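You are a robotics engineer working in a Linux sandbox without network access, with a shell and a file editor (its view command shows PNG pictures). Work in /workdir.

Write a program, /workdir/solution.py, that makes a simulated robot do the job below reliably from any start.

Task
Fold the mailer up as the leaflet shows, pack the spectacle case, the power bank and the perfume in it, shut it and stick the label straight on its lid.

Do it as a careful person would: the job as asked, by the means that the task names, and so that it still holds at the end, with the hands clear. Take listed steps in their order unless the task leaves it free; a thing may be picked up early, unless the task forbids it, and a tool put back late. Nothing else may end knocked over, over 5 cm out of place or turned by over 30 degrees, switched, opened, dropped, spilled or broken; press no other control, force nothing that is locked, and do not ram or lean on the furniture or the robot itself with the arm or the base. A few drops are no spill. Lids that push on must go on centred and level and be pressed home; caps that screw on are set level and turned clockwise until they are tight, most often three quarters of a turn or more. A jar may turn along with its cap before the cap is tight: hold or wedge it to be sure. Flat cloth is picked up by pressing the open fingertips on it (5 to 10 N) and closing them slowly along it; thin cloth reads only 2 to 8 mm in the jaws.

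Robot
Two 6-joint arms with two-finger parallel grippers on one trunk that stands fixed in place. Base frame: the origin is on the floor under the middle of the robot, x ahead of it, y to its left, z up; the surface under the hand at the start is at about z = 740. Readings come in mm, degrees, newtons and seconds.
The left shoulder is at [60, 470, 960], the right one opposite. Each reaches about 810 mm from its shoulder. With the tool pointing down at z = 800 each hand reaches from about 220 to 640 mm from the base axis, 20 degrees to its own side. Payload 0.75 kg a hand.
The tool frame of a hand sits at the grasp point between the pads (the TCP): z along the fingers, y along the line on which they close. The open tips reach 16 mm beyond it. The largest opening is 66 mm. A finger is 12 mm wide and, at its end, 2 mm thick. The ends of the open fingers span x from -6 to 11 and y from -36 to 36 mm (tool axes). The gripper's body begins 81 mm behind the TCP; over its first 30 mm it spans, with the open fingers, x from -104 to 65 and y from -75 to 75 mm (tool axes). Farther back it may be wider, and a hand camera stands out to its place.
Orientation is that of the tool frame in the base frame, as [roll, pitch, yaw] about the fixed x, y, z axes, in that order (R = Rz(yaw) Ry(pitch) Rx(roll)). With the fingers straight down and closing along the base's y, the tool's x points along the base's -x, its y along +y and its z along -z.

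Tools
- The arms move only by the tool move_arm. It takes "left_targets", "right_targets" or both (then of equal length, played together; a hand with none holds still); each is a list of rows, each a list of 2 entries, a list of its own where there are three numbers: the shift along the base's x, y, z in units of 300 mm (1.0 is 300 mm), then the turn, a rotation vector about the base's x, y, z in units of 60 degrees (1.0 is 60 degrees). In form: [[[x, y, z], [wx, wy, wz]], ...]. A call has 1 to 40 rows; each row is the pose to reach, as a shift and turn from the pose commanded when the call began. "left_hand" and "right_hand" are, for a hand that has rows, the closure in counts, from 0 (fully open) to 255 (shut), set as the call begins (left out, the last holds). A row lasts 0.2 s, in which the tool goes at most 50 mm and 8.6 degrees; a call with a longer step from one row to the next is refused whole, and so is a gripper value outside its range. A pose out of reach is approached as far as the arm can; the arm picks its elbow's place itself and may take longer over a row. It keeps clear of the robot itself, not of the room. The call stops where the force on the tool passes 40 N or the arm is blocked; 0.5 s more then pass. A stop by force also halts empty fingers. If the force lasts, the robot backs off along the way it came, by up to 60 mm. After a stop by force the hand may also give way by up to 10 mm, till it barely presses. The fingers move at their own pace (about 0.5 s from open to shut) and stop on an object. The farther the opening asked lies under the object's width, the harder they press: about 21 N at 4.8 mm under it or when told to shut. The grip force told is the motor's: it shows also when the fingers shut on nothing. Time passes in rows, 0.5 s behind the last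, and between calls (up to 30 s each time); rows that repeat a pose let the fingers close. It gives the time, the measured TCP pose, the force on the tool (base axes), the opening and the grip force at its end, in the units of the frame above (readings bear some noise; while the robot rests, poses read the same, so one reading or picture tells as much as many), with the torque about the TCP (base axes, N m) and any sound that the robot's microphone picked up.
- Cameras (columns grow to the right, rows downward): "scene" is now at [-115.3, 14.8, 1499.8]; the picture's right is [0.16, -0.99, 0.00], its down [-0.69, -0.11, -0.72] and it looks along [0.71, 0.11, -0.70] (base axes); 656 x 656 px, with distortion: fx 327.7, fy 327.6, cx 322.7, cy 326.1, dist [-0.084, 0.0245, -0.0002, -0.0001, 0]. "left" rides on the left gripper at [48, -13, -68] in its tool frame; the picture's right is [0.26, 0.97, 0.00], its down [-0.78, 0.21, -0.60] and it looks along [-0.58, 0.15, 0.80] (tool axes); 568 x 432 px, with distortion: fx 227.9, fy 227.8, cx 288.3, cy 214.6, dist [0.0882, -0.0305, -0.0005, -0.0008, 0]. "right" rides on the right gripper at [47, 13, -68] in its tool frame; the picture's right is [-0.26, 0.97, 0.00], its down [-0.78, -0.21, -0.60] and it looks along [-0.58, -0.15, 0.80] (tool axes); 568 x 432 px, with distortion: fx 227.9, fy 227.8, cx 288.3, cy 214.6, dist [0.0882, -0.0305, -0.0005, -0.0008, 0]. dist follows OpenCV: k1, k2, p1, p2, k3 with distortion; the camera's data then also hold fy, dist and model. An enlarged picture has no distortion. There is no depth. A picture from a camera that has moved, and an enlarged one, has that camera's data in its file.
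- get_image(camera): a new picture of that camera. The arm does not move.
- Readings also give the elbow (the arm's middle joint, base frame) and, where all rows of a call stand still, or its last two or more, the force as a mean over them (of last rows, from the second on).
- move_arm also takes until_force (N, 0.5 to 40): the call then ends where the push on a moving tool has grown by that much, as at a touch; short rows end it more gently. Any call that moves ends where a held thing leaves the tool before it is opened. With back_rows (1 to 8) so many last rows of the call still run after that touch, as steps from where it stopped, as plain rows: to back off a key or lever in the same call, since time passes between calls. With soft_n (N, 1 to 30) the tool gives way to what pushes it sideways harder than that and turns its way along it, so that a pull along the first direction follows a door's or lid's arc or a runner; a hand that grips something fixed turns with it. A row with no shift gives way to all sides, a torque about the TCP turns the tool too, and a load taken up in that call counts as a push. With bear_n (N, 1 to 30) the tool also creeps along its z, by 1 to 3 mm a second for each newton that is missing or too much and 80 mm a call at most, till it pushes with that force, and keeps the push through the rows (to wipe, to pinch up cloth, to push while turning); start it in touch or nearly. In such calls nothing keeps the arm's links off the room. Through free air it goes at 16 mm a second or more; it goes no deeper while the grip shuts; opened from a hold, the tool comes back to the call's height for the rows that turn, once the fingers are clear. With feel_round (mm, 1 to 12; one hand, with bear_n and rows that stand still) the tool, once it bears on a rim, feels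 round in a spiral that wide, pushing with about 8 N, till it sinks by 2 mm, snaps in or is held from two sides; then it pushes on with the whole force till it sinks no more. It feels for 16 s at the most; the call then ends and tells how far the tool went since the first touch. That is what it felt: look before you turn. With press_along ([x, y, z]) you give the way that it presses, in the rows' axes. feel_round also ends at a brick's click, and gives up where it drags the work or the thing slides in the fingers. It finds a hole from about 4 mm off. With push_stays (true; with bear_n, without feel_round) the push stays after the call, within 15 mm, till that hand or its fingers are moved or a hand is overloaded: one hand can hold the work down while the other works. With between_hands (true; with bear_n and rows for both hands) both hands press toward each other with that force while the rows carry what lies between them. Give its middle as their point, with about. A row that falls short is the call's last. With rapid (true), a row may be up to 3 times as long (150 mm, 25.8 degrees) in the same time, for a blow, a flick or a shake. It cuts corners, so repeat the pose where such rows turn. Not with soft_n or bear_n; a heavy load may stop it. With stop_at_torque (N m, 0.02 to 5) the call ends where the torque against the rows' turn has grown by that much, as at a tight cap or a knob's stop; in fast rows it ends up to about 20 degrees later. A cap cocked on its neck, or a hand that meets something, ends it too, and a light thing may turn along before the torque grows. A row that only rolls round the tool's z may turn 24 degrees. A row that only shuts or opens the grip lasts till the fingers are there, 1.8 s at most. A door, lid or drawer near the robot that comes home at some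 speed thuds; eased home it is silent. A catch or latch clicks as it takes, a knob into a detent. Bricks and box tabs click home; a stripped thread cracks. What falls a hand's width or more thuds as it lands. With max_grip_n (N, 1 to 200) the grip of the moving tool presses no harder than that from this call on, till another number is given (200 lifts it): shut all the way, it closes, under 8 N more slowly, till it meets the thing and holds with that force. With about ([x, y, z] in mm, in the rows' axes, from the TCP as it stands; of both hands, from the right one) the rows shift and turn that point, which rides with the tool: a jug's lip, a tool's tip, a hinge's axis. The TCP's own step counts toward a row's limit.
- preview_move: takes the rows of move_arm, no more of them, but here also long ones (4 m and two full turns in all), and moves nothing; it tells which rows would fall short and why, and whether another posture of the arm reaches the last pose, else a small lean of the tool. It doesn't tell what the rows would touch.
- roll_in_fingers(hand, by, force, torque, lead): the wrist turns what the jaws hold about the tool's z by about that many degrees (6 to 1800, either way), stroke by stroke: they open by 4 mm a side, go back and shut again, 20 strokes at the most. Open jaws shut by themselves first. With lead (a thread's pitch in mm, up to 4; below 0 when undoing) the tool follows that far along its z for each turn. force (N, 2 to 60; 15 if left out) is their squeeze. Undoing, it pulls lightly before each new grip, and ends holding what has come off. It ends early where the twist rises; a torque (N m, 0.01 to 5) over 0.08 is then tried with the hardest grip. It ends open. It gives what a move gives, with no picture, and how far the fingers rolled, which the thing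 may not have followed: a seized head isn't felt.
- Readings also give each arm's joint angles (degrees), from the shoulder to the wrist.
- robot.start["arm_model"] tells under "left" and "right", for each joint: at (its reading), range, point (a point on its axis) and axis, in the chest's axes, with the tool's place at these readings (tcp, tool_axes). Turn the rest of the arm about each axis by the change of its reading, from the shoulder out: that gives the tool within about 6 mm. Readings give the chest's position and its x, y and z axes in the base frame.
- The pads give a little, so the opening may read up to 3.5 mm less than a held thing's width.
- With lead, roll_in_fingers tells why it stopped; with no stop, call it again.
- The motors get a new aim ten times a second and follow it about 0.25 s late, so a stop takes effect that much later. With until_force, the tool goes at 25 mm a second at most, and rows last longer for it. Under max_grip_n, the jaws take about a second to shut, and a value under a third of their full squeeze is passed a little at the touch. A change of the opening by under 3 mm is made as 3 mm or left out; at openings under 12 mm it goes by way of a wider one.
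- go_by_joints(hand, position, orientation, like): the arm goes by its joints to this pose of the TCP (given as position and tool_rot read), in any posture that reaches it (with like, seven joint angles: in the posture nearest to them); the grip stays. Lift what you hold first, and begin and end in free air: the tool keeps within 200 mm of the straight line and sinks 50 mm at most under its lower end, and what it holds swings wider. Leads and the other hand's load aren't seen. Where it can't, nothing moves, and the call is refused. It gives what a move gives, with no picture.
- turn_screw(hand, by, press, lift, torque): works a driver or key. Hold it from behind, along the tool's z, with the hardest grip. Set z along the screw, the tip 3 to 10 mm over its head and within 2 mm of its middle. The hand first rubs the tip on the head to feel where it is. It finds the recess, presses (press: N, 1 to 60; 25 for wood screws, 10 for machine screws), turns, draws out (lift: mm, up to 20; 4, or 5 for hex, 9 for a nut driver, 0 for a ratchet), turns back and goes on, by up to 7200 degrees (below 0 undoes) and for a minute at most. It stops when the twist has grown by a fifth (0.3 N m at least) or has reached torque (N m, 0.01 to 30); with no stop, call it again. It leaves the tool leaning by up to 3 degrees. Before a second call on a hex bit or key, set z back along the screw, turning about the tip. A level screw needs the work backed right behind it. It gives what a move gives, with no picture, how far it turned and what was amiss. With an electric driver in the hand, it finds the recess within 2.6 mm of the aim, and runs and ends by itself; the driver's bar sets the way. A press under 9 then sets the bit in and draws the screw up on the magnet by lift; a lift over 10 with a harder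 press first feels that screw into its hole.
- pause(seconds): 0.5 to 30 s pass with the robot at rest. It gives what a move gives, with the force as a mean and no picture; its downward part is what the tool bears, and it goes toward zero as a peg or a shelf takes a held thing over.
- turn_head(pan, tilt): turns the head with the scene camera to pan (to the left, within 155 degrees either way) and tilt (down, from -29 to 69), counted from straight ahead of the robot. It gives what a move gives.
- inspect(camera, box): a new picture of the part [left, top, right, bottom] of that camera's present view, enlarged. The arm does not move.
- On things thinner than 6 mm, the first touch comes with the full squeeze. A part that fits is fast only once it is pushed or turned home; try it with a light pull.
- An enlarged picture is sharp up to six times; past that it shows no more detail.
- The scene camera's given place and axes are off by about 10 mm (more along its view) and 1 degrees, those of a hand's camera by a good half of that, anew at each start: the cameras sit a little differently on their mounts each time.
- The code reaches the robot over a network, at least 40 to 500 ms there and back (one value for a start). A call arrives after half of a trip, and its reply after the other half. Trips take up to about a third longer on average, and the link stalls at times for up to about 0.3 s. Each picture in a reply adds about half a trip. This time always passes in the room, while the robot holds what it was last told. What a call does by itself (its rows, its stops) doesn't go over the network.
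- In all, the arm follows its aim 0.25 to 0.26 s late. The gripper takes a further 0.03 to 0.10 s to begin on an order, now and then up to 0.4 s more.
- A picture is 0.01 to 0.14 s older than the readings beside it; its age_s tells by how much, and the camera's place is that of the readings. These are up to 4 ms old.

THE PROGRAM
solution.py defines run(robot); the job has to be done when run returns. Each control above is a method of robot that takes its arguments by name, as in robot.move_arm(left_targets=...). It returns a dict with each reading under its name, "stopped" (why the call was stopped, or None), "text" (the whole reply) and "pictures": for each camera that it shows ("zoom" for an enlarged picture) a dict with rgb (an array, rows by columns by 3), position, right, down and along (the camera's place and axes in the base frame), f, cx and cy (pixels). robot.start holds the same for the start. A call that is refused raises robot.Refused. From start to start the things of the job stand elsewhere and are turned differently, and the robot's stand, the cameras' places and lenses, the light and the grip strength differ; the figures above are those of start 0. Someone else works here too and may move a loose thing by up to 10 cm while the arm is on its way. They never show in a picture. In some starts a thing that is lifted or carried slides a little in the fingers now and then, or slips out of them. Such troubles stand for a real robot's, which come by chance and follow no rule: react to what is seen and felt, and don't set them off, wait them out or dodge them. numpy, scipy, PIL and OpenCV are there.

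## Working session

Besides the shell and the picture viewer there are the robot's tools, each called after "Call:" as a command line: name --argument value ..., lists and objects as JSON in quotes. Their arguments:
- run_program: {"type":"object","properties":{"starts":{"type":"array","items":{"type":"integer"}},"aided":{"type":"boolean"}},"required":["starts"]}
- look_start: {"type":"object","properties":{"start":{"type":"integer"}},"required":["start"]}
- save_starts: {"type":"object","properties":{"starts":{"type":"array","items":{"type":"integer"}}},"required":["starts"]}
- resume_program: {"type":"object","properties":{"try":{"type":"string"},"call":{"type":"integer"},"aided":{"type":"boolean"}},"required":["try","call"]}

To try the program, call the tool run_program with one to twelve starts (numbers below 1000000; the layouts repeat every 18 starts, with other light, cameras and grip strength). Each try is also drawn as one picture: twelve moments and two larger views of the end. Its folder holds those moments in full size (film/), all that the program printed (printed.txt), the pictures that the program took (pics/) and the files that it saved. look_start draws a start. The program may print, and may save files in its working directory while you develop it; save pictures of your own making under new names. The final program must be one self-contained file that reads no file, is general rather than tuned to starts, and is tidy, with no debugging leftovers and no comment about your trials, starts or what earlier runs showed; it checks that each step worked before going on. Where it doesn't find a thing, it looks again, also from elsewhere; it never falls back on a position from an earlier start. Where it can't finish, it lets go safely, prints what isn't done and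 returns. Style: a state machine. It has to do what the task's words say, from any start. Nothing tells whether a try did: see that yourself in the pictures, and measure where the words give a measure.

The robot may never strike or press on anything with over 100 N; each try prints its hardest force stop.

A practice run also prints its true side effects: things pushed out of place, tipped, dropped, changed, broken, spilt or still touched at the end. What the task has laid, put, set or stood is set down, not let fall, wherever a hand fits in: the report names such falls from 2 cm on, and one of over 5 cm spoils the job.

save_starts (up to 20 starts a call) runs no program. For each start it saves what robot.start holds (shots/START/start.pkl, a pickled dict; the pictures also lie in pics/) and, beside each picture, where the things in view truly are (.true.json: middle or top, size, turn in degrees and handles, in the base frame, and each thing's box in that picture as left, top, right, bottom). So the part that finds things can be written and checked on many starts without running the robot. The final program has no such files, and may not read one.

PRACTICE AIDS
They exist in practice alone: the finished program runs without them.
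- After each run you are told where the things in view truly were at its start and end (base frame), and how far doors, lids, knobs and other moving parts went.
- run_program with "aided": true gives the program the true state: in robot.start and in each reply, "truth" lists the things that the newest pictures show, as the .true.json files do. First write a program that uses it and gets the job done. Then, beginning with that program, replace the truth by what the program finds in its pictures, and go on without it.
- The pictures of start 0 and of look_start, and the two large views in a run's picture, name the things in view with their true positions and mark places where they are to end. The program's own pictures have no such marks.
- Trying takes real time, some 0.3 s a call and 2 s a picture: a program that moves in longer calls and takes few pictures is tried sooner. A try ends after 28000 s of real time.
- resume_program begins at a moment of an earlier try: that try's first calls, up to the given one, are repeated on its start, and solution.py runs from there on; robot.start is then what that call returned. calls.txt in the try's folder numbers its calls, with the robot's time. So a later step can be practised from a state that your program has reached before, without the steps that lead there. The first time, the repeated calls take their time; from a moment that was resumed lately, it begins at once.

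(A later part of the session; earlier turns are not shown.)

Call:
run_program --starts '[3,16,19,20,23,24,32,33]' --aided true

```text
start 3: the program ran to its end; ended at 999 s after 660 calls; force stops 0; side effects: none; picture: runs/082_start3/film.png
truly, at the start (base frame, mm): mailer middle [309.0, -7.0, 741.0], turned -96.0 degrees; spectacle case middle [217.0, 361.0, 753.0], turned -99.0 degrees; mailer inside top [313.0, -7.0, 743.0], turned -96.0 degrees; power bank middle [442.0, 404.0, 750.0], turned -12.0 degrees; perfume middle [319.0, 371.0, 753.0], turned -9.0 degrees; label middle [383.0, -374.0, 815.0], turned -81.0 degrees; mailer back wall middle [400.0, -16.0, 741.0], turned to -0.0 degrees (shut 90.0, open 0.0); mailer right back ear middle [386.0, -136.0, 741.0], turned to 0.0 degrees (shut 90.0, open 0.0); mailer right outer wall middle [296.0, -136.0, 741.0], turned to -0.0 degrees (shut 90.0, open 0.0); mailer right wall top middle [293.0, -171.0, 741.0], turned to 0.0 degrees (shut 90.0, open 0.0); mailer front wall middle [220.0, 2.0, 741.0], turned to 0.0 degrees (shut 90.0, open 0.0); mailer lid middle [488.0, -25.0, 741.0], turned to -0.0 degrees (shut 90.0, open 0.0); mailer leaflet middle [723.0, 235.0, 873.0], turned -88.0 degrees; mailer right front ear middle [209.0, -118.0, 741.0], turned to -0.0 degrees (shut 90.0, open 0.0); mailer right lid wing middle [478.0, -135.0, 741.0], turned to 0.0 degrees (shut 90.0, open 0.0); mailer right inner wall middle [290.0, -205.0, 741.0], turned to 0.0 degrees (shut 90.0, open 0.0)
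truly, at the end (base frame, mm): mailer middle [385.0, 14.0, 741.0], turned -91.0 degrees; label middle [382.0, -1.0, 804.0], turned -90.0 degrees; label feeder middle [433.0, -366.0, 777.0], turned -81.0 degrees; facecloth middle [303.0, 734.0, 761.0], its own corners [[317.0, 730.0, 742.0], [295.0, 637.0, 743.0], [257.0, 608.0, 744.0], [269.0, 866.0, 743.0]], 29% lying open; mailer left wall top middle [386.0, 109.0, 805.0], turned to 78.8 degrees (shut 90.0, open 0.0); mailer left outer wall middle [386.0, 112.0, 773.0], turned to 89.7 degrees (shut 90.0, open 0.0); mailer left inner wall middle [386.0, 105.0, 775.0], turned to 100.4 degrees (shut 90.0, open 0.0); mailer left lid wing middle [386.0, 100.0, 779.0], turned to 91.2 degrees (shut 90.0, open 0.0); basket middle [505.0, 685.0, 756.0], turned -90.0 degrees; mailer right wall top middle [384.0, -81.0, 805.0], turned to 80.0 degrees (shut 90.0, open 0.0)
truly, parts that move: mailer back wall turns from 90 (shut) to 0 (open) degrees: -0 at the start, -0 to 99.3 on the way, 90.8 at the end; mailer right back ear turns from 90 (shut) to 0 (open) degrees: 0 at the start, -1.7 to 158.6 on the way, 89.5 at the end; mailer right outer wall turns from 90 (shut) to 0 (open) degrees: -0 at the start, -5.4 to 90.4 on the way, 89.6 at the end; mailer right wall top turns from 90 (shut) to 0 (open) degrees: 0 at the start, -0.5 to 99.3 on the way, 80 at the end; mailer front wall turns from 90 (shut) to 0 (open) degrees: 0 at the start, 0 to 161.5 on the way, 89.4 at the end; mailer lid turns from 90 (shut) to 0 (open) degrees: -0 at the start, -4.5 to 91.5 on the way, 91.5 at the end; mailer right front ear turns from 90 (shut) to 0 (open) degrees: -0 at the start, -78.6 to 159.2 on the way, 89.5 at the end; mailer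 right lid wing turns from 90 (shut) to 0 (open) degrees: 0 at the start, 0 to 172 on the way, 91.5 at the end
The mailer is folded, packed, shut and labelled.

start 16: the program ran to its end; ended at 698 s after 382 calls; force stops 1, the hardest at 40 N; side effects: none; picture: runs/082_start16/film.png
truly, at the start (base frame, mm): mailer middle [349.0, 13.0, 741.0], turned -66.0 degrees; spectacle case middle [306.0, 339.0, 753.0], turned 79.0 degrees; mailer inside top [353.0, 15.0, 743.0], turned -66.0 degrees; power bank middle [329.0, 466.0, 750.0], turned -4.0 degrees; perfume middle [436.0, 431.0, 753.0], turned 30.0 degrees; label middle [488.0, -305.0, 815.0], turned -113.0 degrees; mailer right outer wall middle [402.0, -106.0, 741.0], turned to -0.0 degrees (shut 90.0, open 0.0); mailer front wall middle [267.0, -23.0, 741.0], turned to 0.0 degrees (shut 90.0, open 0.0); mailer right front ear middle [316.0, -134.0, 741.0], turned to -0.0 degrees (shut 90.0, open 0.0); mailer right wall top middle [416.0, -138.0, 741.0], turned to 0.0 degrees (shut 90.0, open 0.0); mailer back wall middle [432.0, 50.0, 741.0], turned to -0.0 degrees (shut 90.0, open 0.0); mailer right back ear middle [480.0, -62.0, 741.0], turned to 0.0 degrees (shut 90.0, open 0.0); mailer right inner wall middle [429.0, -169.0, 741.0], turned to 0.0 degrees (shut 90.0, open 0.0); mailer left outer wall middle [297.0, 132.0, 741.0], turned to -0.0 degrees (shut 90.0, open 0.0); mailer left front ear middle [219.0, 88.0, 741.0], turned to -0.0 degrees (shut 90.0, open 0.0); mailer left back ear middle [382.0, 160.0, 741.0], turned to 0.0 degrees (shut 90.0, open 0.0)
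truly, at the end (base frame, mm): mailer middle [390.0, -16.0, 742.0], turned -110.0 degrees; spectacle case middle [306.0, 339.0, 753.0], turned 79.0 degrees; mailer inside top [394.0, -17.0, 743.0], turned -110.0 degrees; power bank middle [329.0, 466.0, 750.0], turned -4.0 degrees; perfume middle [436.0, 431.0, 753.0], turned 30.0 degrees; label middle [488.0, -305.0, 815.0], turned -113.0 degrees; mailer right inner wall middle [323.0, -203.0, 742.0], turned to -0.0 degrees (shut 90.0, open 0.0); mailer right lid wing middle [500.0, -173.0, 813.0], turned to 0.1 degrees (shut 90.0, open 0.0); label feeder middle [534.0, -324.0, 777.0], turned -113.0 degrees; mailer right wall top middle [334.0, -171.0, 742.0], turned to 0.2 degrees (shut 90.0, open 0.0); mailer right back ear middle [418.0, -128.0, 781.0], turned to 86.9 degrees (shut 90.0, open 0.0); mailer left wall top middle [437.0, 115.0, 794.0], turned to 17.9 degrees (shut 90.0, open 0.0); mailer right outer wall middle [346.0, -138.0, 742.0], turned to 0.4 degrees (shut 90.0, open 0.0); mailer left inner wall middle [428.0, 91.0, 813.0], turned to 79.4 degrees (shut 90.0, open 0.0); mailer right front ear middle [328.0, -95.0, 771.0], turned to 88.1 degrees (shut 90.0, open 0.0); mailer left front ear middle [392.0, 85.0, 771.0], turned to 88.0 degrees (shut 90.0, open 0.0)
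truly, parts that move: mailer right outer wall turns from 90 (shut) to 0 (open) degrees: -0 at the start, -0 to 1.7 on the way, 0.4 at the end; mailer front wall turns from 90 (shut) to 0 (open) degrees: 0 at the start, 0 to 161.7 on the way, 91.5 at the end; mailer right front ear turns from 90 (shut) to 0 (open) degrees: -0 at the start, -78.9 to 160.1 on the way, 88.1 at the end; mailer right wall top turns from 90 (shut) to 0 (open) degrees: 0 at the start, 0 to 0.3 on the way, 0.2 at the end; mailer back wall turns from 90 (shut) to 0 (open) degrees: -0 at the start, -0 to 97.1 on the way, 41 at the end; mailer right back ear turns from 90 (shut) to 0 (open) degrees: 0 at the start, -1.2 to 161.2 on the way, 86.9 at the end; mailer right inner wall turns from 90 (shut) to 0 (open) degrees: 0 at the start, 0 to 0 on the way, -0 at the end; mailer left outer wall turns from 90 (shut) to 0 (open) degrees: -0 at the start, -1.3 to 90.5 on the way, 51.6 at the end
Stopped, as stopped in row 1 (left hand): the force on the tool passed its limit at 40 N (the readings are from after the stop); the commanded pose is now the measured one. Not done: roll the left wall, raise the right flap, roll the right wall, place the mailer, pack the power bank, pack the perfume, pack the spectacle case, fold the left wing, fold the right wing, fold the tuck, shut the lid, peel the label, lay the label, press the label on.

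start 19: the program ran to its end; ended at 1148 s after 695 calls; force stops 0; side effects: none; picture: runs/082_start19/film.png
truly, at the start (base frame, mm): mailer middle [346.0, 21.0, 741.0], turned -125.0 degrees; spectacle case middle [302.0, 358.0, 753.0], turned -120.0 degrees; mailer inside top [349.0, 19.0, 743.0], turned -125.0 degrees; power bank middle [488.0, 332.0, 750.0], turned 152.0 degrees; perfume middle [339.0, 470.0, 753.0], turned -4.0 degrees; label middle [459.0, -283.0, 815.0], turned -114.0 degrees; mailer back wall middle [420.0, -31.0, 741.0], turned to -0.0 degrees (shut 90.0, open 0.0); mailer right back ear middle [349.0, -129.0, 741.0], turned to 0.0 degrees (shut 90.0, open 0.0); mailer right outer wall middle [271.0, -85.0, 741.0], turned to -0.0 degrees (shut 90.0, open 0.0); mailer right wall top middle [251.0, -113.0, 741.0], turned to 0.0 degrees (shut 90.0, open 0.0); mailer lid middle [493.0, -83.0, 741.0], turned to -0.0 degrees (shut 90.0, open 0.0); mailer front wall middle [273.0, 73.0, 741.0], turned to 0.0 degrees (shut 90.0, open 0.0); mailer right lid wing middle [429.0, -173.0, 741.0], turned to 0.0 degrees (shut 90.0, open 0.0); mailer right front ear middle [203.0, -26.0, 741.0], turned to -0.0 degrees (shut 90.0, open 0.0); mailer right inner wall middle [231.0, -141.0, 741.0], turned to 0.0 degrees (shut 90.0, open 0.0); mailer left back ear middle [489.0, 69.0, 741.0], turned to 0.0 degrees (shut 90.0, open 0.0)
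truly, at the end (base frame, mm): mailer middle [385.0, 26.0, 741.0], turned -91.0 degrees; label middle [381.0, 8.0, 804.0], turned -90.0 degrees; label feeder middle [505.0, -303.0, 777.0], turned -115.0 degrees; mailer left wall top middle [386.0, 121.0, 805.0], turned to 79.0 degrees (shut 90.0, open 0.0); mailer left outer wall middle [386.0, 124.0, 773.0], turned to 89.7 degrees (shut 90.0, open 0.0); mailer left inner wall middle [386.0, 117.0, 775.0], turned to 100.3 degrees (shut 90.0, open 0.0); mailer left lid wing middle [387.0, 112.0, 779.0], turned to 92.7 degrees (shut 90.0, open 0.0); facecloth middle [353.0, 784.0, 761.0], its own corners [[367.0, 780.0, 742.0], [345.0, 687.0, 743.0], [307.0, 658.0, 744.0], [319.0, 916.0, 743.0]], 29% lying open
truly, parts that move: mailer back wall turns from 90 (shut) to 0 (open) degrees: -0 at the start, -0 to 100.4 on the way, 90.8 at the end; mailer right back ear turns from 90 (shut) to 0 (open) degrees: 0 at the start, -3.7 to 151.5 on the way, 89.5 at the end; mailer right outer wall turns from 90 (shut) to 0 (open) degrees: -0 at the start, -4.4 to 90.4 on the way, 89.6 at the end; mailer right wall top turns from 90 (shut) to 0 (open) degrees: 0 at the start, -0.3 to 99.8 on the way, 80.4 at the end; mailer lid turns from 90 (shut) to 0 (open) degrees: -0 at the start, -6.6 to 91.5 on the way, 91.5 at the end; mailer front wall turns from 90 (shut) to 0 (open) degrees: 0 at the start, 0 to 161.3 on the way, 89.4 at the end; mailer right lid wing turns from 90 (shut) to 0 (open) degrees: 0 at the start, 0 to 172 on the way, 95.2 at the end; mailer right front ear turns from 90 (shut) to 0 (open) degrees: -0 at the start, -77.8 to 158.5 on the way, 89.5 at the end
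The mailer is folded, packed, shut and labelled.

start 20: the program ran to its end; ended at 1274 s after 768 calls; force stops 1, the hardest at 46 N; side effects: none; picture: runs/082_start20/film.png
truly, at the start (base frame, mm): mailer middle [344.0, 54.0, 741.0], turned -122.0 degrees; spectacle case middle [276.0, 335.0, 753.0], turned 34.0 degrees; mailer inside top [348.0, 52.0, 743.0], turned -122.0 degrees; power bank middle [510.0, 309.0, 750.0], turned -66.0 degrees; perfume middle [420.0, 437.0, 753.0], turned -8.0 degrees; label middle [381.0, -315.0, 815.0], turned -85.0 degrees; mailer right back ear middle [356.0, -96.0, 741.0], turned to 0.0 degrees (shut 90.0, open 0.0); mailer right outer wall middle [276.0, -57.0, 741.0], turned to -0.0 degrees (shut 90.0, open 0.0); mailer back wall middle [421.0, 6.0, 741.0], turned to -0.0 degrees (shut 90.0, open 0.0); mailer right wall top middle [257.0, -86.0, 741.0], turned to 0.0 degrees (shut 90.0, open 0.0); mailer right lid wing middle [439.0, -135.0, 741.0], turned to 0.0 degrees (shut 90.0, open 0.0); mailer right inner wall middle [239.0, -115.0, 741.0], turned to 0.0 degrees (shut 90.0, open 0.0); mailer lid middle [497.0, -41.0, 741.0], turned to -0.0 degrees (shut 90.0, open 0.0); mailer right front ear middle [205.0, -2.0, 741.0], turned to -0.0 degrees (shut 90.0, open 0.0); mailer front wall middle [268.0, 101.0, 741.0], turned to 0.0 degrees (shut 90.0, open 0.0); mailer left front ear middle [333.0, 204.0, 741.0], turned to -0.0 degrees (shut 90.0, open 0.0)
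truly, at the end (base frame, mm): mailer middle [363.0, -11.0, 741.0], turned -81.0 degrees; label middle [364.0, -29.0, 804.0], turned -81.0 degrees; label feeder middle [431.0, -310.0, 777.0], turned -85.0 degrees; facecloth middle [303.0, 734.0, 761.0], its own corners [[317.0, 730.0, 742.0], [295.0, 637.0, 743.0], [257.0, 608.0, 744.0], [269.0, 866.0, 743.0]], 29% lying open; mailer right wall top middle [377.0, -105.0, 805.0], turned to 80.0 degrees (shut 90.0, open 0.0); mailer right outer wall middle [378.0, -109.0, 773.0], turned to 89.6 degrees (shut 90.0, open 0.0); mailer left wall top middle [348.0, 83.0, 805.0], turned to 80.1 degrees (shut 90.0, open 0.0); mailer right inner wall middle [377.0, -102.0, 775.0], turned to 99.2 degrees (shut 90.0, open 0.0); mailer right lid wing middle [377.0, -96.0, 779.0], turned to 92.7 degrees (shut 90.0, open 0.0); basket middle [505.0, 685.0, 756.0], turned -90.0 degrees
truly, parts that move: mailer right back ear turns from 90 (shut) to 0 (open) degrees: 0 at the start, -1.9 to 152.9 on the way, 89.5 at the end; mailer right outer wall turns from 90 (shut) to 0 (open) degrees: -0 at the start, -2.5 to 90.4 on the way, 89.6 at the end; mailer back wall turns from 90 (shut) to 0 (open) degrees: -0 at the start, -0 to 101.4 on the way, 90.8 at the end; mailer right wall top turns from 90 (shut) to 0 (open) degrees: 0 at the start, 0 to 98.5 on the way, 80 at the end; mailer right lid wing turns from 90 (shut) to 0 (open) degrees: 0 at the start, 0 to 172 on the way, 92.7 at the end; mailer right inner wall turns from 90 (shut) to 0 (open) degrees: 0 at the start, 0 to 110.6 on the way, 99.2 at the end; mailer lid turns from 90 (shut) to 0 (open) degrees: -0 at the start, -3.5 to 91.5 on the way, 91.5 at the end; mailer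 right front ear turns from 90 (shut) to 0 (open) degrees: -0 at the start, -78.9 to 158.3 on the way, 89.5 at the end
The mailer is folded, packed, shut and labelled.

start 23: the program ran to its end; ended at 543 s after 369 calls; force stops 2, the hardest at 44 N; side effects: none; picture: runs/082_start23/film.png
truly, at the start (base frame, mm): mailer middle [298.0, 5.0, 741.0], turned -68.0 degrees; spectacle case middle [339.0, 521.0, 753.0], turned 92.0 degrees; mailer inside top [302.0, 6.0, 743.0], turned -68.0 degrees; power bank middle [429.0, 335.0, 750.0], turned 102.0 degrees; perfume middle [271.0, 335.0, 753.0], turned -89.0 degrees; label middle [349.0, -356.0, 815.0], turned -51.0 degrees; mailer front wall middle [214.0, -28.0, 741.0], turned to 0.0 degrees (shut 90.0, open 0.0); mailer back wall middle [383.0, 38.0, 741.0], turned to -0.0 degrees (shut 90.0, open 0.0); mailer left outer wall middle [250.0, 126.0, 741.0], turned to -0.0 degrees (shut 90.0, open 0.0); mailer left front ear middle [171.0, 85.0, 741.0], turned to -0.0 degrees (shut 90.0, open 0.0); mailer left back ear middle [336.0, 150.0, 741.0], turned to 0.0 degrees (shut 90.0, open 0.0); mailer right outer wall middle [346.0, -116.0, 741.0], turned to -0.0 degrees (shut 90.0, open 0.0); mailer left wall top middle [237.0, 158.0, 741.0], turned to 0.0 degrees (shut 90.0, open 0.0); mailer right front ear middle [260.0, -141.0, 741.0], turned to -0.0 degrees (shut 90.0, open 0.0); mailer right back ear middle [426.0, -75.0, 741.0], turned to 0.0 degrees (shut 90.0, open 0.0); mailer left inner wall middle [225.0, 190.0, 741.0], turned to 0.0 degrees (shut 90.0, open 0.0)
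truly, at the end (base frame, mm): mailer middle [376.0, -6.0, 741.0], turned -107.0 degrees; spectacle case middle [339.0, 521.0, 753.0], turned 92.0 degrees; mailer inside top [380.0, -7.0, 743.0], turned -107.0 degrees; power bank middle [429.0, 335.0, 750.0], turned 102.0 degrees; perfume middle [271.0, 335.0, 753.0], turned -89.0 degrees; label middle [349.0, -356.0, 815.0], turned -51.0 degrees; label feeder middle [387.0, -324.0, 777.0], turned -51.0 degrees; mailer right inner wall middle [319.0, -197.0, 742.0], turned to -0.0 degrees (shut 90.0, open 0.0); mailer left wall top middle [416.0, 126.0, 794.0], turned to 34.4 degrees (shut 90.0, open 0.0); mailer right lid wing middle [482.0, -153.0, 828.0], turned to 0.0 degrees (shut 90.0, open 0.0); mailer left inner wall middle [408.0, 100.0, 813.0], turned to 63.3 degrees (shut 90.0, open 0.0); mailer right wall top middle [329.0, -164.0, 742.0], turned to 0.2 degrees (shut 90.0, open 0.0); mailer right back ear middle [408.0, -118.0, 781.0], turned to 82.7 degrees (shut 90.0, open 0.0); mailer left outer wall middle [410.0, 107.0, 766.0], turned to 51.6 degrees (shut 90.0, open 0.0); mailer left front ear middle [373.0, 95.0, 771.0], turned to 88.1 degrees (shut 90.0, open 0.0); mailer right outer wall middle [339.0, -131.0, 742.0], turned to 0.1 degrees (shut 90.0, open 0.0)
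truly, parts that move: mailer front wall turns from 90 (shut) to 0 (open) degrees: 0 at the start, 0 to 161.5 on the way, 91.6 at the end; mailer back wall turns from 90 (shut) to 0 (open) degrees: -0 at the start, -0 to 100.5 on the way, 43.6 at the end; mailer left outer wall turns from 90 (shut) to 0 (open) degrees: -0 at the start, -0 to 91.1 on the way, 51.6 at the end; mailer left front ear turns from 90 (shut) to 0 (open) degrees: -0 at the start, -78.7 to 159.1 on the way, 88.1 at the end; mailer left back ear turns from 90 (shut) to 0 (open) degrees: 0 at the start, 0 to 169.7 on the way, 86.8 at the end; mailer right outer wall turns from 90 (shut) to 0 (open) degrees: -0 at the start, -0 to 1.6 on the way, 0.1 at the end; mailer left wall top turns from 90 (shut) to 0 (open) degrees: 0 at the start, 0 to 68.3 on the way, 34.4 at the end; mailer right front ear turns from 90 (shut) to 0 (open) degrees: -0 at the start, -78.7 to 159 on the way, 75.9 at the end
Stopped, as stopped in row 3 (left hand): the force on the tool passed its limit at 40 N (the readings are from after the stop); the commanded pose is now the measured one. Not done: roll the left wall, raise the right flap, roll the right wall, place the mailer, pack the power bank, pack the perfume, pack the spectacle case, fold the left wing, fold the right wing, fold the tuck, shut the lid, peel the label, lay the label, press the label on.

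start 24: the program ran to its end; ended at 702 s after 415 calls; force stops 0; side effects: none; picture: runs/082_start24/film.png
truly, at the start (base frame, mm): mailer middle [369.0, 126.0, 741.0], turned -71.0 degrees; spectacle case middle [462.0, 477.0, 753.0], turned -73.0 degrees; mailer inside top [373.0, 127.0, 743.0], turned -71.0 degrees; power bank middle [581.0, 508.0, 750.0], turned 36.0 degrees; perfume middle [414.0, 356.0, 753.0], turned 7.0 degrees; label middle [566.0, -286.0, 815.0], turned -59.0 degrees; mailer right front ear middle [324.0, -17.0, 741.0], turned to -0.0 degrees (shut 90.0, open 0.0); mailer front wall middle [284.0, 97.0, 741.0], turned to 0.0 degrees (shut 90.0, open 0.0); mailer right outer wall middle [411.0, 3.0, 741.0], turned to -0.0 degrees (shut 90.0, open 0.0); mailer right wall top middle [422.0, -30.0, 741.0], turned to 0.0 degrees (shut 90.0, open 0.0); mailer right inner wall middle [433.0, -62.0, 741.0], turned to 0.0 degrees (shut 90.0, open 0.0); mailer left front ear middle [246.0, 212.0, 741.0], turned to -0.0 degrees (shut 90.0, open 0.0); mailer left inner wall middle [306.0, 315.0, 741.0], turned to 0.0 degrees (shut 90.0, open 0.0); mailer right back ear middle [493.0, 40.0, 741.0], turned to 0.0 degrees (shut 90.0, open 0.0); mailer left wall top middle [317.0, 282.0, 741.0], turned to 0.0 degrees (shut 90.0, open 0.0); mailer back wall middle [455.0, 155.0, 741.0], turned to -0.0 degrees (shut 90.0, open 0.0)
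truly, at the end (base frame, mm): mailer middle [379.0, 3.0, 773.0], turned -113.0 degrees; spectacle case middle [462.0, 477.0, 753.0], turned -73.0 degrees; mailer inside top [383.0, 1.0, 772.0], turned -113.0 degrees; perfume middle [414.0, 356.0, 753.0], turned 7.0 degrees; label middle [566.0, -286.0, 815.0], turned -59.0 degrees; mailer right inner wall middle [301.0, -181.0, 774.0], turned to -0.0 degrees (shut 90.0, open 0.0); mailer right wall top middle [315.0, -149.0, 774.0], turned to 0.1 degrees (shut 90.0, open 0.0); mailer left wall top middle [460.0, 119.0, 817.0], turned to 33.5 degrees (shut 90.0, open 0.0); mailer left front ear middle [405.0, 96.0, 819.0], turned to 87.6 degrees (shut 90.0, open 0.0); mailer left outer wall middle [438.0, 106.0, 793.0], turned to 50.8 degrees (shut 90.0, open 0.0); mailer right outer wall middle [328.0, -117.0, 773.0], turned to 0.2 degrees (shut 90.0, open 0.0); mailer right back ear middle [413.0, -116.0, 771.0], turned to 88.4 degrees (shut 90.0, open 0.0); mailer left inner wall middle [456.0, 90.0, 830.0], turned to 72.3 degrees (shut 90.0, open 0.0); mailer right lid wing middle [493.0, -166.0, 747.0], turned to 0.1 degrees (shut 90.0, open 0.0); mailer right front ear middle [330.0, -80.0, 820.0], turned to 87.9 degrees (shut 90.0, open 0.0); label feeder middle [609.0, -260.0, 777.0], turned -59.0 degrees
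truly, parts that move: mailer right front ear turns from 90 (shut) to 0 (open) degrees: -0 at the start, -77.6 to 160.8 on the way, 87.9 at the end; mailer front wall turns from 90 (shut) to 0 (open) degrees: 0 at the start, 0 to 161.2 on the way, 84.8 at the end; mailer right outer wall turns from 90 (shut) to 0 (open) degrees: -0 at the start, -0 to 1.4 on the way, 0.2 at the end; mailer right wall top turns from 90 (shut) to 0 (open) degrees: 0 at the start, 0 to 0.2 on the way, 0.1 at the end; mailer right inner wall turns from 90 (shut) to 0 (open) degrees: 0 at the start, 0 to 0 on the way, -0 at the end; mailer left front ear turns from 90 (shut) to 0 (open) degrees: -0 at the start, -77.6 to 158.2 on the way, 87.6 at the end; mailer left inner wall turns from 90 (shut) to 0 (open) degrees: 0 at the start, 0 to 137.8 on the way, 72.3 at the end; mailer right back ear turns from 90 (shut) to 0 (open) degrees: 0 at the start, -1.3 to 165.5 on the way, 88.4 at the end
Stopped, as the left wall's tabs do not click. Not done: roll the left wall, raise the right flap, roll the right wall, place the mailer, pack the power bank, pack the perfume, pack the spectacle case, fold the left wing, fold the right wing, fold the tuck, shut the lid, peel the label, lay the label, press the label on.

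start 32: the program ran to its end; ended at 1136 s after 695 calls; force stops 0; side effects: none; picture: runs/082_start32/film.png
truly, at the start (base frame, mm): mailer middle [314.0, 44.0, 741.0], turned -90.0 degrees; spectacle case middle [255.0, 351.0, 753.0], turned 158.0 degrees; mailer inside top [318.0, 44.0, 743.0], turned -90.0 degrees; power bank middle [389.0, 314.0, 750.0], turned -65.0 degrees; perfume middle [465.0, 435.0, 753.0], turned 62.0 degrees; label middle [266.0, -387.0, 815.0], turned -79.0 degrees; mailer left inner wall middle [313.0, 243.0, 741.0], turned to 0.0 degrees (shut 90.0, open 0.0); mailer left wall top middle [313.0, 209.0, 741.0], turned to 0.0 degrees (shut 90.0, open 0.0); mailer front wall middle [224.0, 43.0, 741.0], turned to 0.0 degrees (shut 90.0, open 0.0); mailer right outer wall middle [315.0, -86.0, 741.0], turned to -0.0 degrees (shut 90.0, open 0.0); mailer right front ear middle [226.0, -78.0, 741.0], turned to -0.0 degrees (shut 90.0, open 0.0); mailer right wall top middle [316.0, -121.0, 741.0], turned to 0.0 degrees (shut 90.0, open 0.0); mailer left outer wall middle [313.0, 174.0, 741.0], turned to -0.0 degrees (shut 90.0, open 0.0); mailer back wall middle [405.0, 45.0, 741.0], turned to -0.0 degrees (shut 90.0, open 0.0); mailer right back ear middle [405.0, -76.0, 741.0], turned to 0.0 degrees (shut 90.0, open 0.0); mailer left back ear middle [403.0, 166.0, 741.0], turned to 0.0 degrees (shut 90.0, open 0.0)
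truly, at the end (base frame, mm): mailer middle [374.0, 15.0, 741.0], turned -90.0 degrees; label middle [374.0, 0.0, 804.0], turned -89.0 degrees; label feeder middle [314.0, -377.0, 777.0], turned -80.0 degrees; facecloth middle [303.0, 734.0, 761.0], its own corners [[317.0, 730.0, 742.0], [295.0, 637.0, 743.0], [257.0, 608.0, 744.0], [269.0, 866.0, 743.0]], 29% lying open; mailer left wall top middle [375.0, 110.0, 805.0], turned to 80.2 degrees (shut 90.0, open 0.0); mailer left outer wall middle [375.0, 113.0, 773.0], turned to 89.6 degrees (shut 90.0, open 0.0); mailer left inner wall middle [375.0, 106.0, 775.0], turned to 99.0 degrees (shut 90.0, open 0.0); mailer left lid wing middle [376.0, 101.0, 779.0], turned to 92.6 degrees (shut 90.0, open 0.0); mailer right wall top middle [374.0, -81.0, 805.0], turned to 79.9 degrees (shut 90.0, open 0.0); basket middle [505.0, 685.0, 756.0], turned -90.0 degrees
truly, parts that move: mailer left inner wall turns from 90 (shut) to 0 (open) degrees: 0 at the start, 0 to 109.3 on the way, 99 at the end; mailer left wall top turns from 90 (shut) to 0 (open) degrees: 0 at the start, 0 to 98.3 on the way, 80.2 at the end; mailer front wall turns from 90 (shut) to 0 (open) degrees: 0 at the start, 0 to 161.5 on the way, 89.4 at the end; mailer right outer wall turns from 90 (shut) to 0 (open) degrees: -0 at the start, -5.8 to 90.4 on the way, 89.6 at the end; mailer right front ear turns from 90 (shut) to 0 (open) degrees: -0 at the start, -78.8 to 160.3 on the way, 89.5 at the end; mailer right wall top turns from 90 (shut) to 0 (open) degrees: 0 at the start, -0.7 to 98.5 on the way, 79.9 at the end; mailer left outer wall turns from 90 (shut) to 0 (open) degrees: -0 at the start, -0 to 90.6 on the way, 89.6 at the end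; mailer back wall turns from 90 (shut) to 0 (open) degrees: -0 at the start, -0 to 100 on the way, 90.8 at the end
The mailer is folded, packed, shut and labelled.

start 33: the program ran to its end; ended at 1173 s after 690 calls; force stops 0; side effects: none; picture: runs/082_start33/film.png
truly, at the start (base frame, mm): mailer middle [329.0, -27.0, 741.0], turned -114.0 degrees; spectacle case middle [297.0, 434.0, 753.0], turned -55.0 degrees; mailer inside top [333.0, -28.0, 743.0], turned -114.0 degrees; power bank middle [483.0, 304.0, 750.0], turned -77.0 degrees; perfume middle [530.0, 455.0, 753.0], turned 145.0 degrees; label middle [422.0, -345.0, 815.0], turned -92.0 degrees; mailer left inner wall middle [411.0, 155.0, 741.0], turned to 0.0 degrees (shut 90.0, open 0.0); mailer left wall top middle [397.0, 124.0, 741.0], turned to 0.0 degrees (shut 90.0, open 0.0); mailer front wall middle [247.0, 10.0, 741.0], turned to 0.0 degrees (shut 90.0, open 0.0); mailer right outer wall middle [276.0, -145.0, 741.0], turned to -0.0 degrees (shut 90.0, open 0.0); mailer right front ear middle [198.0, -101.0, 741.0], turned to -0.0 degrees (shut 90.0, open 0.0); mailer left outer wall middle [382.0, 92.0, 741.0], turned to -0.0 degrees (shut 90.0, open 0.0); mailer left front ear middle [298.0, 120.0, 741.0], turned to -0.0 degrees (shut 90.0, open 0.0); mailer right wall top middle [261.0, -177.0, 741.0], turned to 0.0 degrees (shut 90.0, open 0.0); mailer back wall middle [412.0, -64.0, 741.0], turned to -0.0 degrees (shut 90.0, open 0.0); mailer right back ear middle [361.0, -174.0, 741.0], turned to 0.0 degrees (shut 90.0, open 0.0)
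truly, at the end (base frame, mm): mailer middle [387.0, 13.0, 741.0], turned -91.0 degrees; label middle [386.0, -5.0, 804.0], turned -90.0 degrees; label feeder middle [472.0, -347.0, 777.0], turned -92.0 degrees; facecloth middle [353.0, 734.0, 761.0], its own corners [[367.0, 730.0, 742.0], [345.0, 637.0, 743.0], [307.0, 608.0, 744.0], [319.0, 866.0, 743.0]], 29% lying open; mailer left wall top middle [388.0, 108.0, 805.0], turned to 79.2 degrees (shut 90.0, open 0.0); mailer left outer wall middle [388.0, 112.0, 773.0], turned to 89.7 degrees (shut 90.0, open 0.0); mailer left inner wall middle [388.0, 105.0, 775.0], turned to 100.1 degrees (shut 90.0, open 0.0); mailer left lid wing middle [389.0, 99.0, 779.0], turned to 92.9 degrees (shut 90.0, open 0.0); mailer right wall top middle [385.0, -82.0, 805.0], turned to 80.2 degrees (shut 90.0, open 0.0)
truly, parts that move: mailer left inner wall turns from 90 (shut) to 0 (open) degrees: 0 at the start, 0 to 109.4 on the way, 100.1 at the end; mailer left wall top turns from 90 (shut) to 0 (open) degrees: 0 at the start, 0 to 95 on the way, 79.2 at the end; mailer front wall turns from 90 (shut) to 0 (open) degrees: 0 at the start, 0 to 150.4 on the way, 89.4 at the end; mailer right outer wall turns from 90 (shut) to 0 (open) degrees: -0 at the start, -6.2 to 90.4 on the way, 89.6 at the end; mailer right front ear turns from 90 (shut) to 0 (open) degrees: -0 at the start, -38 to 158.9 on the way, 89.5 at the end; mailer left outer wall turns from 90 (shut) to 0 (open) degrees: -0 at the start, -0 to 90.5 on the way, 89.7 at the end; mailer left front ear turns from 90 (shut) to 0 (open) degrees: -0 at the start, -38 to 159.5 on the way, 89.5 at the end; mailer right wall top turns from 90 (shut) to 0 (open) degrees: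 0 at the start, -0.9 to 99.1 on the way, 80.2 at the end
The mailer is folded, packed, shut and labelled.
```

```bash
cd /workdir/dev; for s in 16 23 24; do echo "== $s"; sed -n '/raise the left flap/,$p' ../runs/082_start$s/out.txt | sed 's/[a-z]*=[-0-9]*? //g' | cut -c1-210 | head -48; done
```

```text
== 16
## 11 raise the left flap 521.1 fw=90 lbe=87 lfe=88 rbe=87 rfe=88
   see 47 [389.8  -2.6 -15.5] [ 2.8  2.4 -0.2] 0.005 back=35/36 tilt 0
   under l [ -7.4 213.4  12. ] F [ 3.   0.4 -2.5] g 66.0
   down l [ -7.1 211.7  12.8] F [ 1.3 -0.5 -3.2] g 66.0
   curled 48 l [-7.3 59.  66.5] F [-2.2  2.5  4.6] g 65.8 bw=35 fw=90 lbe=95 lfe=90 liw=41 low=90 lwt=59 rfe=88 row=1 [388.  -5. -16.] t 0
   see 49 [389.9  -3.6 -16.1] [1.9 1.4 0.5] 0.005 back=34/34 tilt 0
   took ear 50 r [48.1 96.9 37.8] F [-0.4 -1.3  0.8] g 1.9 bw=34 fw=90 lfe=90 liw=40 low=89 lwt=63 rbe=89 rfe=88 [387.  -6. -17.] t 0
   see 51 [389.3  -4.8 -16.1] [3.3 2.2 0.2] 0.009 left outer=53/89? left top=53/36 tilt 0
## checkpoint 12 313 578.0
## 12 roll the left wall 578.0 bw=34 liw=21 lwt=36 lid=7 rbe=90 rfe=88
   drawn r [31.4 97.9 29.3] F [ 1.8 -1.  10.2] g 1.9
   r112 l [-11.5 107.4 101.5] F [-3.9  0.8  2. ] g 66.0
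   drawn r [22.3 98.3 14.2] F [ 0.7 -0.9 21.1] g 1.9
   r97 l [-10.   78.9  96.7] F [-3.2  4.2  2. ] g 65.8
   r84 l [-9.2 62.2 83.8] F [-3.1  3.4  4.3] g 65.8
   r72 52 l [-12.3  76.8  70.8] F [ 1.6 -1.1  3.6] g 66.0 lbe=89 lfe=88 liw=39 llw=5 low=63 lwt=75 rbe=89 rfe=88 [385.  -8. -17.] t 0
   r80 l [-13.9  57.   75.7] F [-0.3  0.1 -2.9] g 66.0
   roll l [-4.7 82.9 53.1] F [-1.4  4.   1.2] g 50.4
   STOP 324 stopped in row 2 (left hand): the held thing left the tool; the commanded pose is now the measured one
   TEXT 324 stopped in row 2 (left hand): the held thing left the tool; the commanded pose is now the measured one
   roll l [-1.6 80.7 47.4] F [-1.7  2.9  1.9] g 42.6
   roll l [ 0.3 81.8 46.2] F [-8.8  5.7 16.2] g 33.8
   roll l [ 0.9 82.5 44.7] F [-7.1  5.4 19.5] g 24.8
   squeezed 53 l [ 0.6 84.5 45.5] F [ 2.1 -2.5  3.6] g 19.3 bw=90 lbe=90 lfe=90 liw=141 low=90 lwt=11 rbe=89 rfe=88 row=1 [385.  -9. -17.] t 0
   lean9 l [ 0.8 87.4 45.3] F [-1.2  0.7  7.3] g 13.7
   lean0 l [ 1.5 89.7 43.7] F [-7.5  6.1 17.5] g 8.8
   lean-9 l [ 1.5 91.3 42.9] F [-5.4  5.5 21.4] g 9.2
   lean0 l [ 1.6 90.1 42.1] F [ 4.  -4.4  8.8] g 7.9
   lean12 l [-3.  88.7 34.8] F [ 6.6 -5.2 -0.4] g 12.4
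   lean0 l [-4.  90.6 34.1] F [-3.1  2.8  4.4] g 7.9
   lean-9 l [-3.7 91.8 33.6] F [-4.1  3.4 11.9] g 9.4
   lean0 l [-4.2 91.  33. ] F [ 6.6 -5.4  1. ] g 7.9
   lean12 l [-3.5 88.7 34.9] F [ 4.5 -4.3  0.2] g 12.4
   lean0 l [-3.9 91.  34.1] F [-3.2  1.9  3.9] g 7.9
   lean-9 l [-3.5 92.1 33.9] F [-5.4  5.7 12.8] g 9.4
   lean0 l [-3.5 91.3 33. ] F [ 5.9 -5.2  1.2] g 7.9
TROUBLE roll the left wall: the left wall's tabs do not click
   trouble 54 l [-3.5 91.3 33. ] F [ 5.9 -5.2  1.2] g 7.9 bw=91 lbe=90 lfe=90 liw=120 low=90 lwt=60 rbe=87 rfe=88 [387.  -9. -18.] t 0
   see 55 [389.8  -8.3 -17.9] [ 2.8  0.7 -0.1] 0.027 back=82/91 left outer=46/52? left top=92/29? left inner=15/80? tilt 0
## checkpoint 13 355 650.8
## 13 roll the left wall 650.8 bw=91 fw=91 lbe=88 lid=-12 rbe=87 rfe=88
   drawn r [28.2 99.3 22.2] F [ 0.3 -0.4  0.2] g 1.9
   r112 l [-12.8 107.8 101.6] F [-4.2  1.5  1.3] g 66.0
   drawn r [20.9 99.9 13.5] F [-1.3  2.3 15.6] g 1.9
   r97 l [-15.1  75.1  95.9] F [-3.2  2.   1.7] g 66.0
   r84 l [-12.4  60.4  81. ] F [-2.9  3.5  2.2] g 66.0
   r72 56 l [-14.7  76.   71.7] F [ 0.9 -2.7  5.4] g 66.0 bw=91 lbe=88 lfe=88 liw=89 llw=9 low=54 lwt=31 rbe=88 rfe=88 [387. -13. -20.] t 0
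   r80 l [-13.9  61.1  75. ] F [ 0.1  0.9 -2.1] g 66.0
== 23
## 11 raise the left flap 419.3 fw=90 lbe=88 lfe=87 rbe=82 rfe=82
   see 47 [390.   10.6 -15.5] [2.  8.6 0.5] 0.010 back=34/34 tilt 0
   under l [-10.4 209.9   7. ] F [ 0.6  0.6 -2.9] g 66.0
   down l [ -9.4 209.8   8.2] F [ 0.7  0.4 -3. ] g 66.0
   curled 48 l [-6.6 55.4 65. ] F [-3.   2.6  5.4] g 65.6 bw=34 fw=90 lbe=95 lfe=91 liw=37 low=90 lwt=64 rfe=82 row=1 [390.   1. -17.] t 0
   see 49 [390.8   7.3 -15.9] [0.8 6.3 0.8] 0.006 back=34/34 tilt 0
   took ear 50 r [47.1 98.1 36.2] F [ 0.8 -2.5  0.7] g 1.6 bw=33 fw=90 lfe=89 liw=37 low=88 lwt=68 rbe=90 rfe=82 [389.  -2. -17.] t 0
   see 51 [389.7   3.4 -15.5] [1.7 7.4 0.7] 0.012 left outer=53/88? left top=54/39 tilt 0
## checkpoint 12 312 465.8
## 12 roll the left wall 465.8 bw=33 fw=90 liw=19 lwt=39 rbe=90 rfe=82
   drawn r [31.4 99.  26.5] F [ 2.4 -3.7  7. ] g 1.6
   r112 l [-10.2 103.6 100.3] F [-3.   0.7  1.7] g 66.0
   drawn r [29.  99.8 21.5] F [ 1.   2.6 31. ] g 2.0
   drawn r [ 26.5 103.8  20.6] F [-0.1  4.5 30.7] g 2.0
   drawn r [29.6 97.2 19.9] F [-0.7  4.2 32.4] g 2.0
   r97 l [-11.4  71.1  95.1] F [-2.6  1.5  2. ] g 66.0
   r84 l [-11.  54.  81.] F [-2.7  1.9  3.3] g 66.0
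   r72 52 l [-13.1  66.2  73.5] F [ 1.2 -4.1  6.7] g 66.0 bw=68 lbe=87 lfe=89 liw=44 low=85 lwt=53 rbe=92 rfe=79 [382.  -6. -15.] t 0
   r80 l [-11.9  54.   76.1] F [-0.6  0.4 -1.7] g 66.0
   roll l [-3.  75.6 58.7] F [-0.5  2.7  6.3] g 50.4
   STOP 327 stopped in row 2 (right hand): the force on the tool passed its limit at 44 N (the readings are from after the stop); the commanded pose is now the measured one
TROUBLE roll the left wall: stopped in row 2 (right hand): the force on the tool passed its limit at 44 N (the readings are from after the stop); the commanded pose is now the measured one
   trouble 53 l [-1.  75.4 60.1] F [0.  0.9 0.7] g 44.0 bw=68 lbe=98 lfe=91 liw=53 low=90 lwt=46 rbe=91 rfe=78 [384.  -6. -15.] t 0
   see 54 [386.3   0.4 -14.9] [2.3 6.4 0.6] 0.006 back=71/68 left outer=50/53? left top=57/39? left inner=11/26? tilt 0
## checkpoint 13 337 500.2
## 13 roll the left wall 500.2 bw=68 fw=92 lbe=88 lid=4 rbe=91 rfe=78
   drawn r [26.3 98.  27. ] F [ 0.1  1.7 -1.6] g 2.0
   r112 l [-10.4 109.1 100.8] F [-3.2  0.8  0.6] g 64.0
   drawn r [21.8 98.2 19.7] F [-1.1  4.3 21.9] g 2.0
   r97 l [-12.4  75.6  95.6] F [-1.9  0.7  2.2] g 64.0
   r84 l [-12.2  59.   82.4] F [-4.1  1.5  2.5] g 64.0
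   r72 55 l [-12.7  72.5  76.9] F [ 1.1 -3.5  8.1] g 65.2 bw=69 lbe=82 lfe=89 liw=47 low=72 lwt=54 rbe=90 rfe=77 [374.  -6. -16.] t 0
   r80 l [-11.4  58.2  79.2] F [ 0.2  0.6 -0.5] g 64.0
   roll l [-4.3 78.6 58.7] F [-1.7  2.8  5.2] g 50.4
   roll l [-2.3 75.  50.9] F [-3.5  3.3 14.4] g 43.6
   roll l [-1.  78.6 48.2] F [-11.2   9.1  24.7] g 34.8
   roll l [-0.8 78.7 48.4] F [-15.6  11.3  31.1] g 33.6
   squeezed 56 l [-0.7 79.4 49.6] F [-1.5 -1.8 15.7] g 34.0 bw=70 fw=92 lbe=90 lfe=90 liw=108 low=90 lwt=21 rbe=89 rfe=77 [374.  -7. -16.] t 0
   lean9 l [-1.3 81.9 51.6] F [-7.8  3.5 22.8] g 29.6
   lean0 l [-0.4 81.7 52.1] F [-16.3  11.1  31.4] g 28.8
   STOP 355 stopped in row 3 (left hand): the force on the tool passed its limit at 40 N (the readings are from after the stop); the commanded pose is now the measured one
TROUBLE roll the left wall: stopped in row 3 (left hand): the force on the tool passed its limit at 40 N (the readings are from after the stop); the commanded pose is now the measured one
   trouble 57 l [ 2.  80.7 53.9] F [-0.1 -0.3  5.5] g 29.2 bw=70 lbe=90 liw=108 llw=8 low=90 lwt=23 rbe=89 rfe=76 [377.  -8. -17.] t 0
END roll the left wall liw=63 low=52 lwt=34 rbe=83 rfe=76
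real 783 robot 543.2 calls 369
== 24
## 11 raise the left flap 499.1 fw=90 lbe=86 lfe=88 rbe=88 rfe=88
   see 47 [390.7  -3.5 -15.1] [-2.3  5.5  0. ] 0.000 back=34/36 tilt 0
   under l [ -8.2 213.9  11.2] F [ 3.  -0.2 -2.6] g 66.0
   down l [ -7.5 213.9  12. ] F [ 2.1  0.2 -3.2] g 66.0
   curled 48 l [-7.1 61.5 66.8] F [-3.4  2.9  5.8] g 65.8 bw=35 fw=90 lbe=95 lfe=90 liw=38 low=90 lwt=60 rbe=88 rfe=88 row=1 [394.  -9. -15.] t 0
   see 49 [391.   -5.1 -15.8] [-3.   3.9 -0.1] 0.000 back=32/34 tilt 0
   took ear 50 r [49.7 97.9 38. ] F [0.2 0.6 4.3] g 2.1 bw=34 fw=90 lfe=90 liw=37 low=90 lwt=64 rbe=89 rfe=88 [394.  -9. -16.] t 0
   see 51 [390.7  -4.6 -15.5] [-2.3  4.4 -0. ] 0.002 left outer=53/90? left top=52/36 tilt 0
## checkpoint 12 325 550.9
## 12 roll the left wall 550.9 bw=34 liw=19 lwt=36 lid=8 rbe=90 rfe=88
   drawn r [33.  98.4 28.4] F [ 2.7 -2.7  9.1] g 1.8
   r112 l [-10.2 108.5 101.6] F [-3.8  1.7  1.2] g 66.0
   drawn r [24.  98.8 13.3] F [ 2.  -2.4 18.6] g 1.8
   r97 l [-8.9 79.9 97. ] F [-2.1  3.5  3.5] g 65.8
   r84 l [-8.4 62.9 84.3] F [-3.1  3.4  3.4] g 66.0
   r72 52 l [-12.1  77.9  70.6] F [ 1.9 -1.9  3.7] g 66.0 lbe=89 lfe=88 liw=35 llw=5 low=63 lwt=78 rbe=90 rfe=88 [393.  -9. -16.] t 0
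   r80 l [-14.1  57.8  76.2] F [-0.6  0.  -3.4] g 66.0
   roll l [-6.1 82.2 53. ] F [0.9 0.8 0.5] g 50.2
   STOP 336 stopped in row 2 (left hand): the held thing left the tool; the commanded pose is now the measured one
   TEXT 336 stopped in row 2 (left hand): the held thing left the tool; the commanded pose is now the measured one
   roll l [-2.6 81.4 45.4] F [-2.1  2.   1.4] g 42.4
   roll l [-0.5 82.6 44. ] F [-5.5  4.4 11. ] g 34.3
   roll l [ 0.4 84.4 41.7] F [-8.4  5.6 17.5] g 26.8
   squeezed 53 l [ 0.  86.9 41.7] F [ 4.  -3.1  2.6] g 18.2 bw=90 lbe=90 lfe=90 liw=132 llw=29 low=90 lwt=31 rbe=90 rfe=88 [393.  -9. -16.] t 0
   lean9 l [ 0.3 90.1 40.9] F [ 2.2 -1.5  3.5] g 11.7
   lean0 l [-0.1 91.9 39.9] F [-5.3  3.1 11. ] g 8.1
   lean-9 l [ 0.5 92.2 39.3] F [-3.4  3.6 16.4] g 9.1
   lean0 l [ 0.6 92.  38.8] F [ 5.6 -4.   6.3] g 8.1
   lean12 l [-2.1 91.  33.7] F [ 5.1 -5.  -0.2] g 12.5
   lean0 l [-2.3 93.8 33.2] F [-1.5  2.4  3.6] g 8.1
   lean-9 l [-2.  94.6 32.8] F [-4.   4.5 11.5] g 9.9
   lean0 l [-3.  93.6 32.1] F [ 6.2 -4.9  2. ] g 8.1
   lean12 l [-2.4 92.  34.3] F [ 5.4 -4.8  0.3] g 12.5
   lean0 l [-2.4 94.2 33.5] F [-2.5  3.   3. ] g 8.1
   lean-9 l [-2.2 95.2 33. ] F [-3.4  4.4 12.5] g 9.6
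   lean0 l [-2.  94.2 32.3] F [ 4.9 -3.7  2.7] g 8.1
TROUBLE roll the left wall: the left wall's tabs do not click
   trouble 54 l [-2.  94.2 32.3] F [ 4.9 -3.7  2.7] g 8.1 bw=91 lbe=90 lfe=90 liw=119 low=90 lwt=60 rbe=88 rfe=88 [393.  -7. -17.] t 0
   see 55 [390.9  -4.  -17.1] [-2.1  3.   0.1] 0.015 back=81/91 left outer=50/52? left top=92/35? left inner=15/75? tilt 0
## checkpoint 13 367 619.1
## 13 roll the left wall 619.1 bw=91 fw=90 lbe=87 lid=-10 rbe=88 rfe=88
   drawn r [25.9 96.4 23.3] F [-0.   0.2  0.1] g 2.1
   r112 l [-12.7 107.2  99.2] F [-2.6  0.7  1.1] g 66.0
   drawn r [16.3 96.9 13. ] F [-0.4 -0.5 14.2] g 2.1
   r97 l [-13.7  76.7  95.4] F [-3.5  2.3  1. ] g 66.0
   r84 l [-12.8  62.7  80.5] F [-1.9  2.1  1.6] g 66.0
   r72 56 l [-15.3  77.   71.1] F [ 1.6 -2.7  4.7] g 66.0 lbe=88 lfe=88 liw=82 llw=9 low=56 lwt=37 rbe=88 rfe=88 [388.  -4. -19.] t 0
   r80 l [-13.7  62.2  74.6] F [-0.1  0.5 -2.2] g 66.0
```

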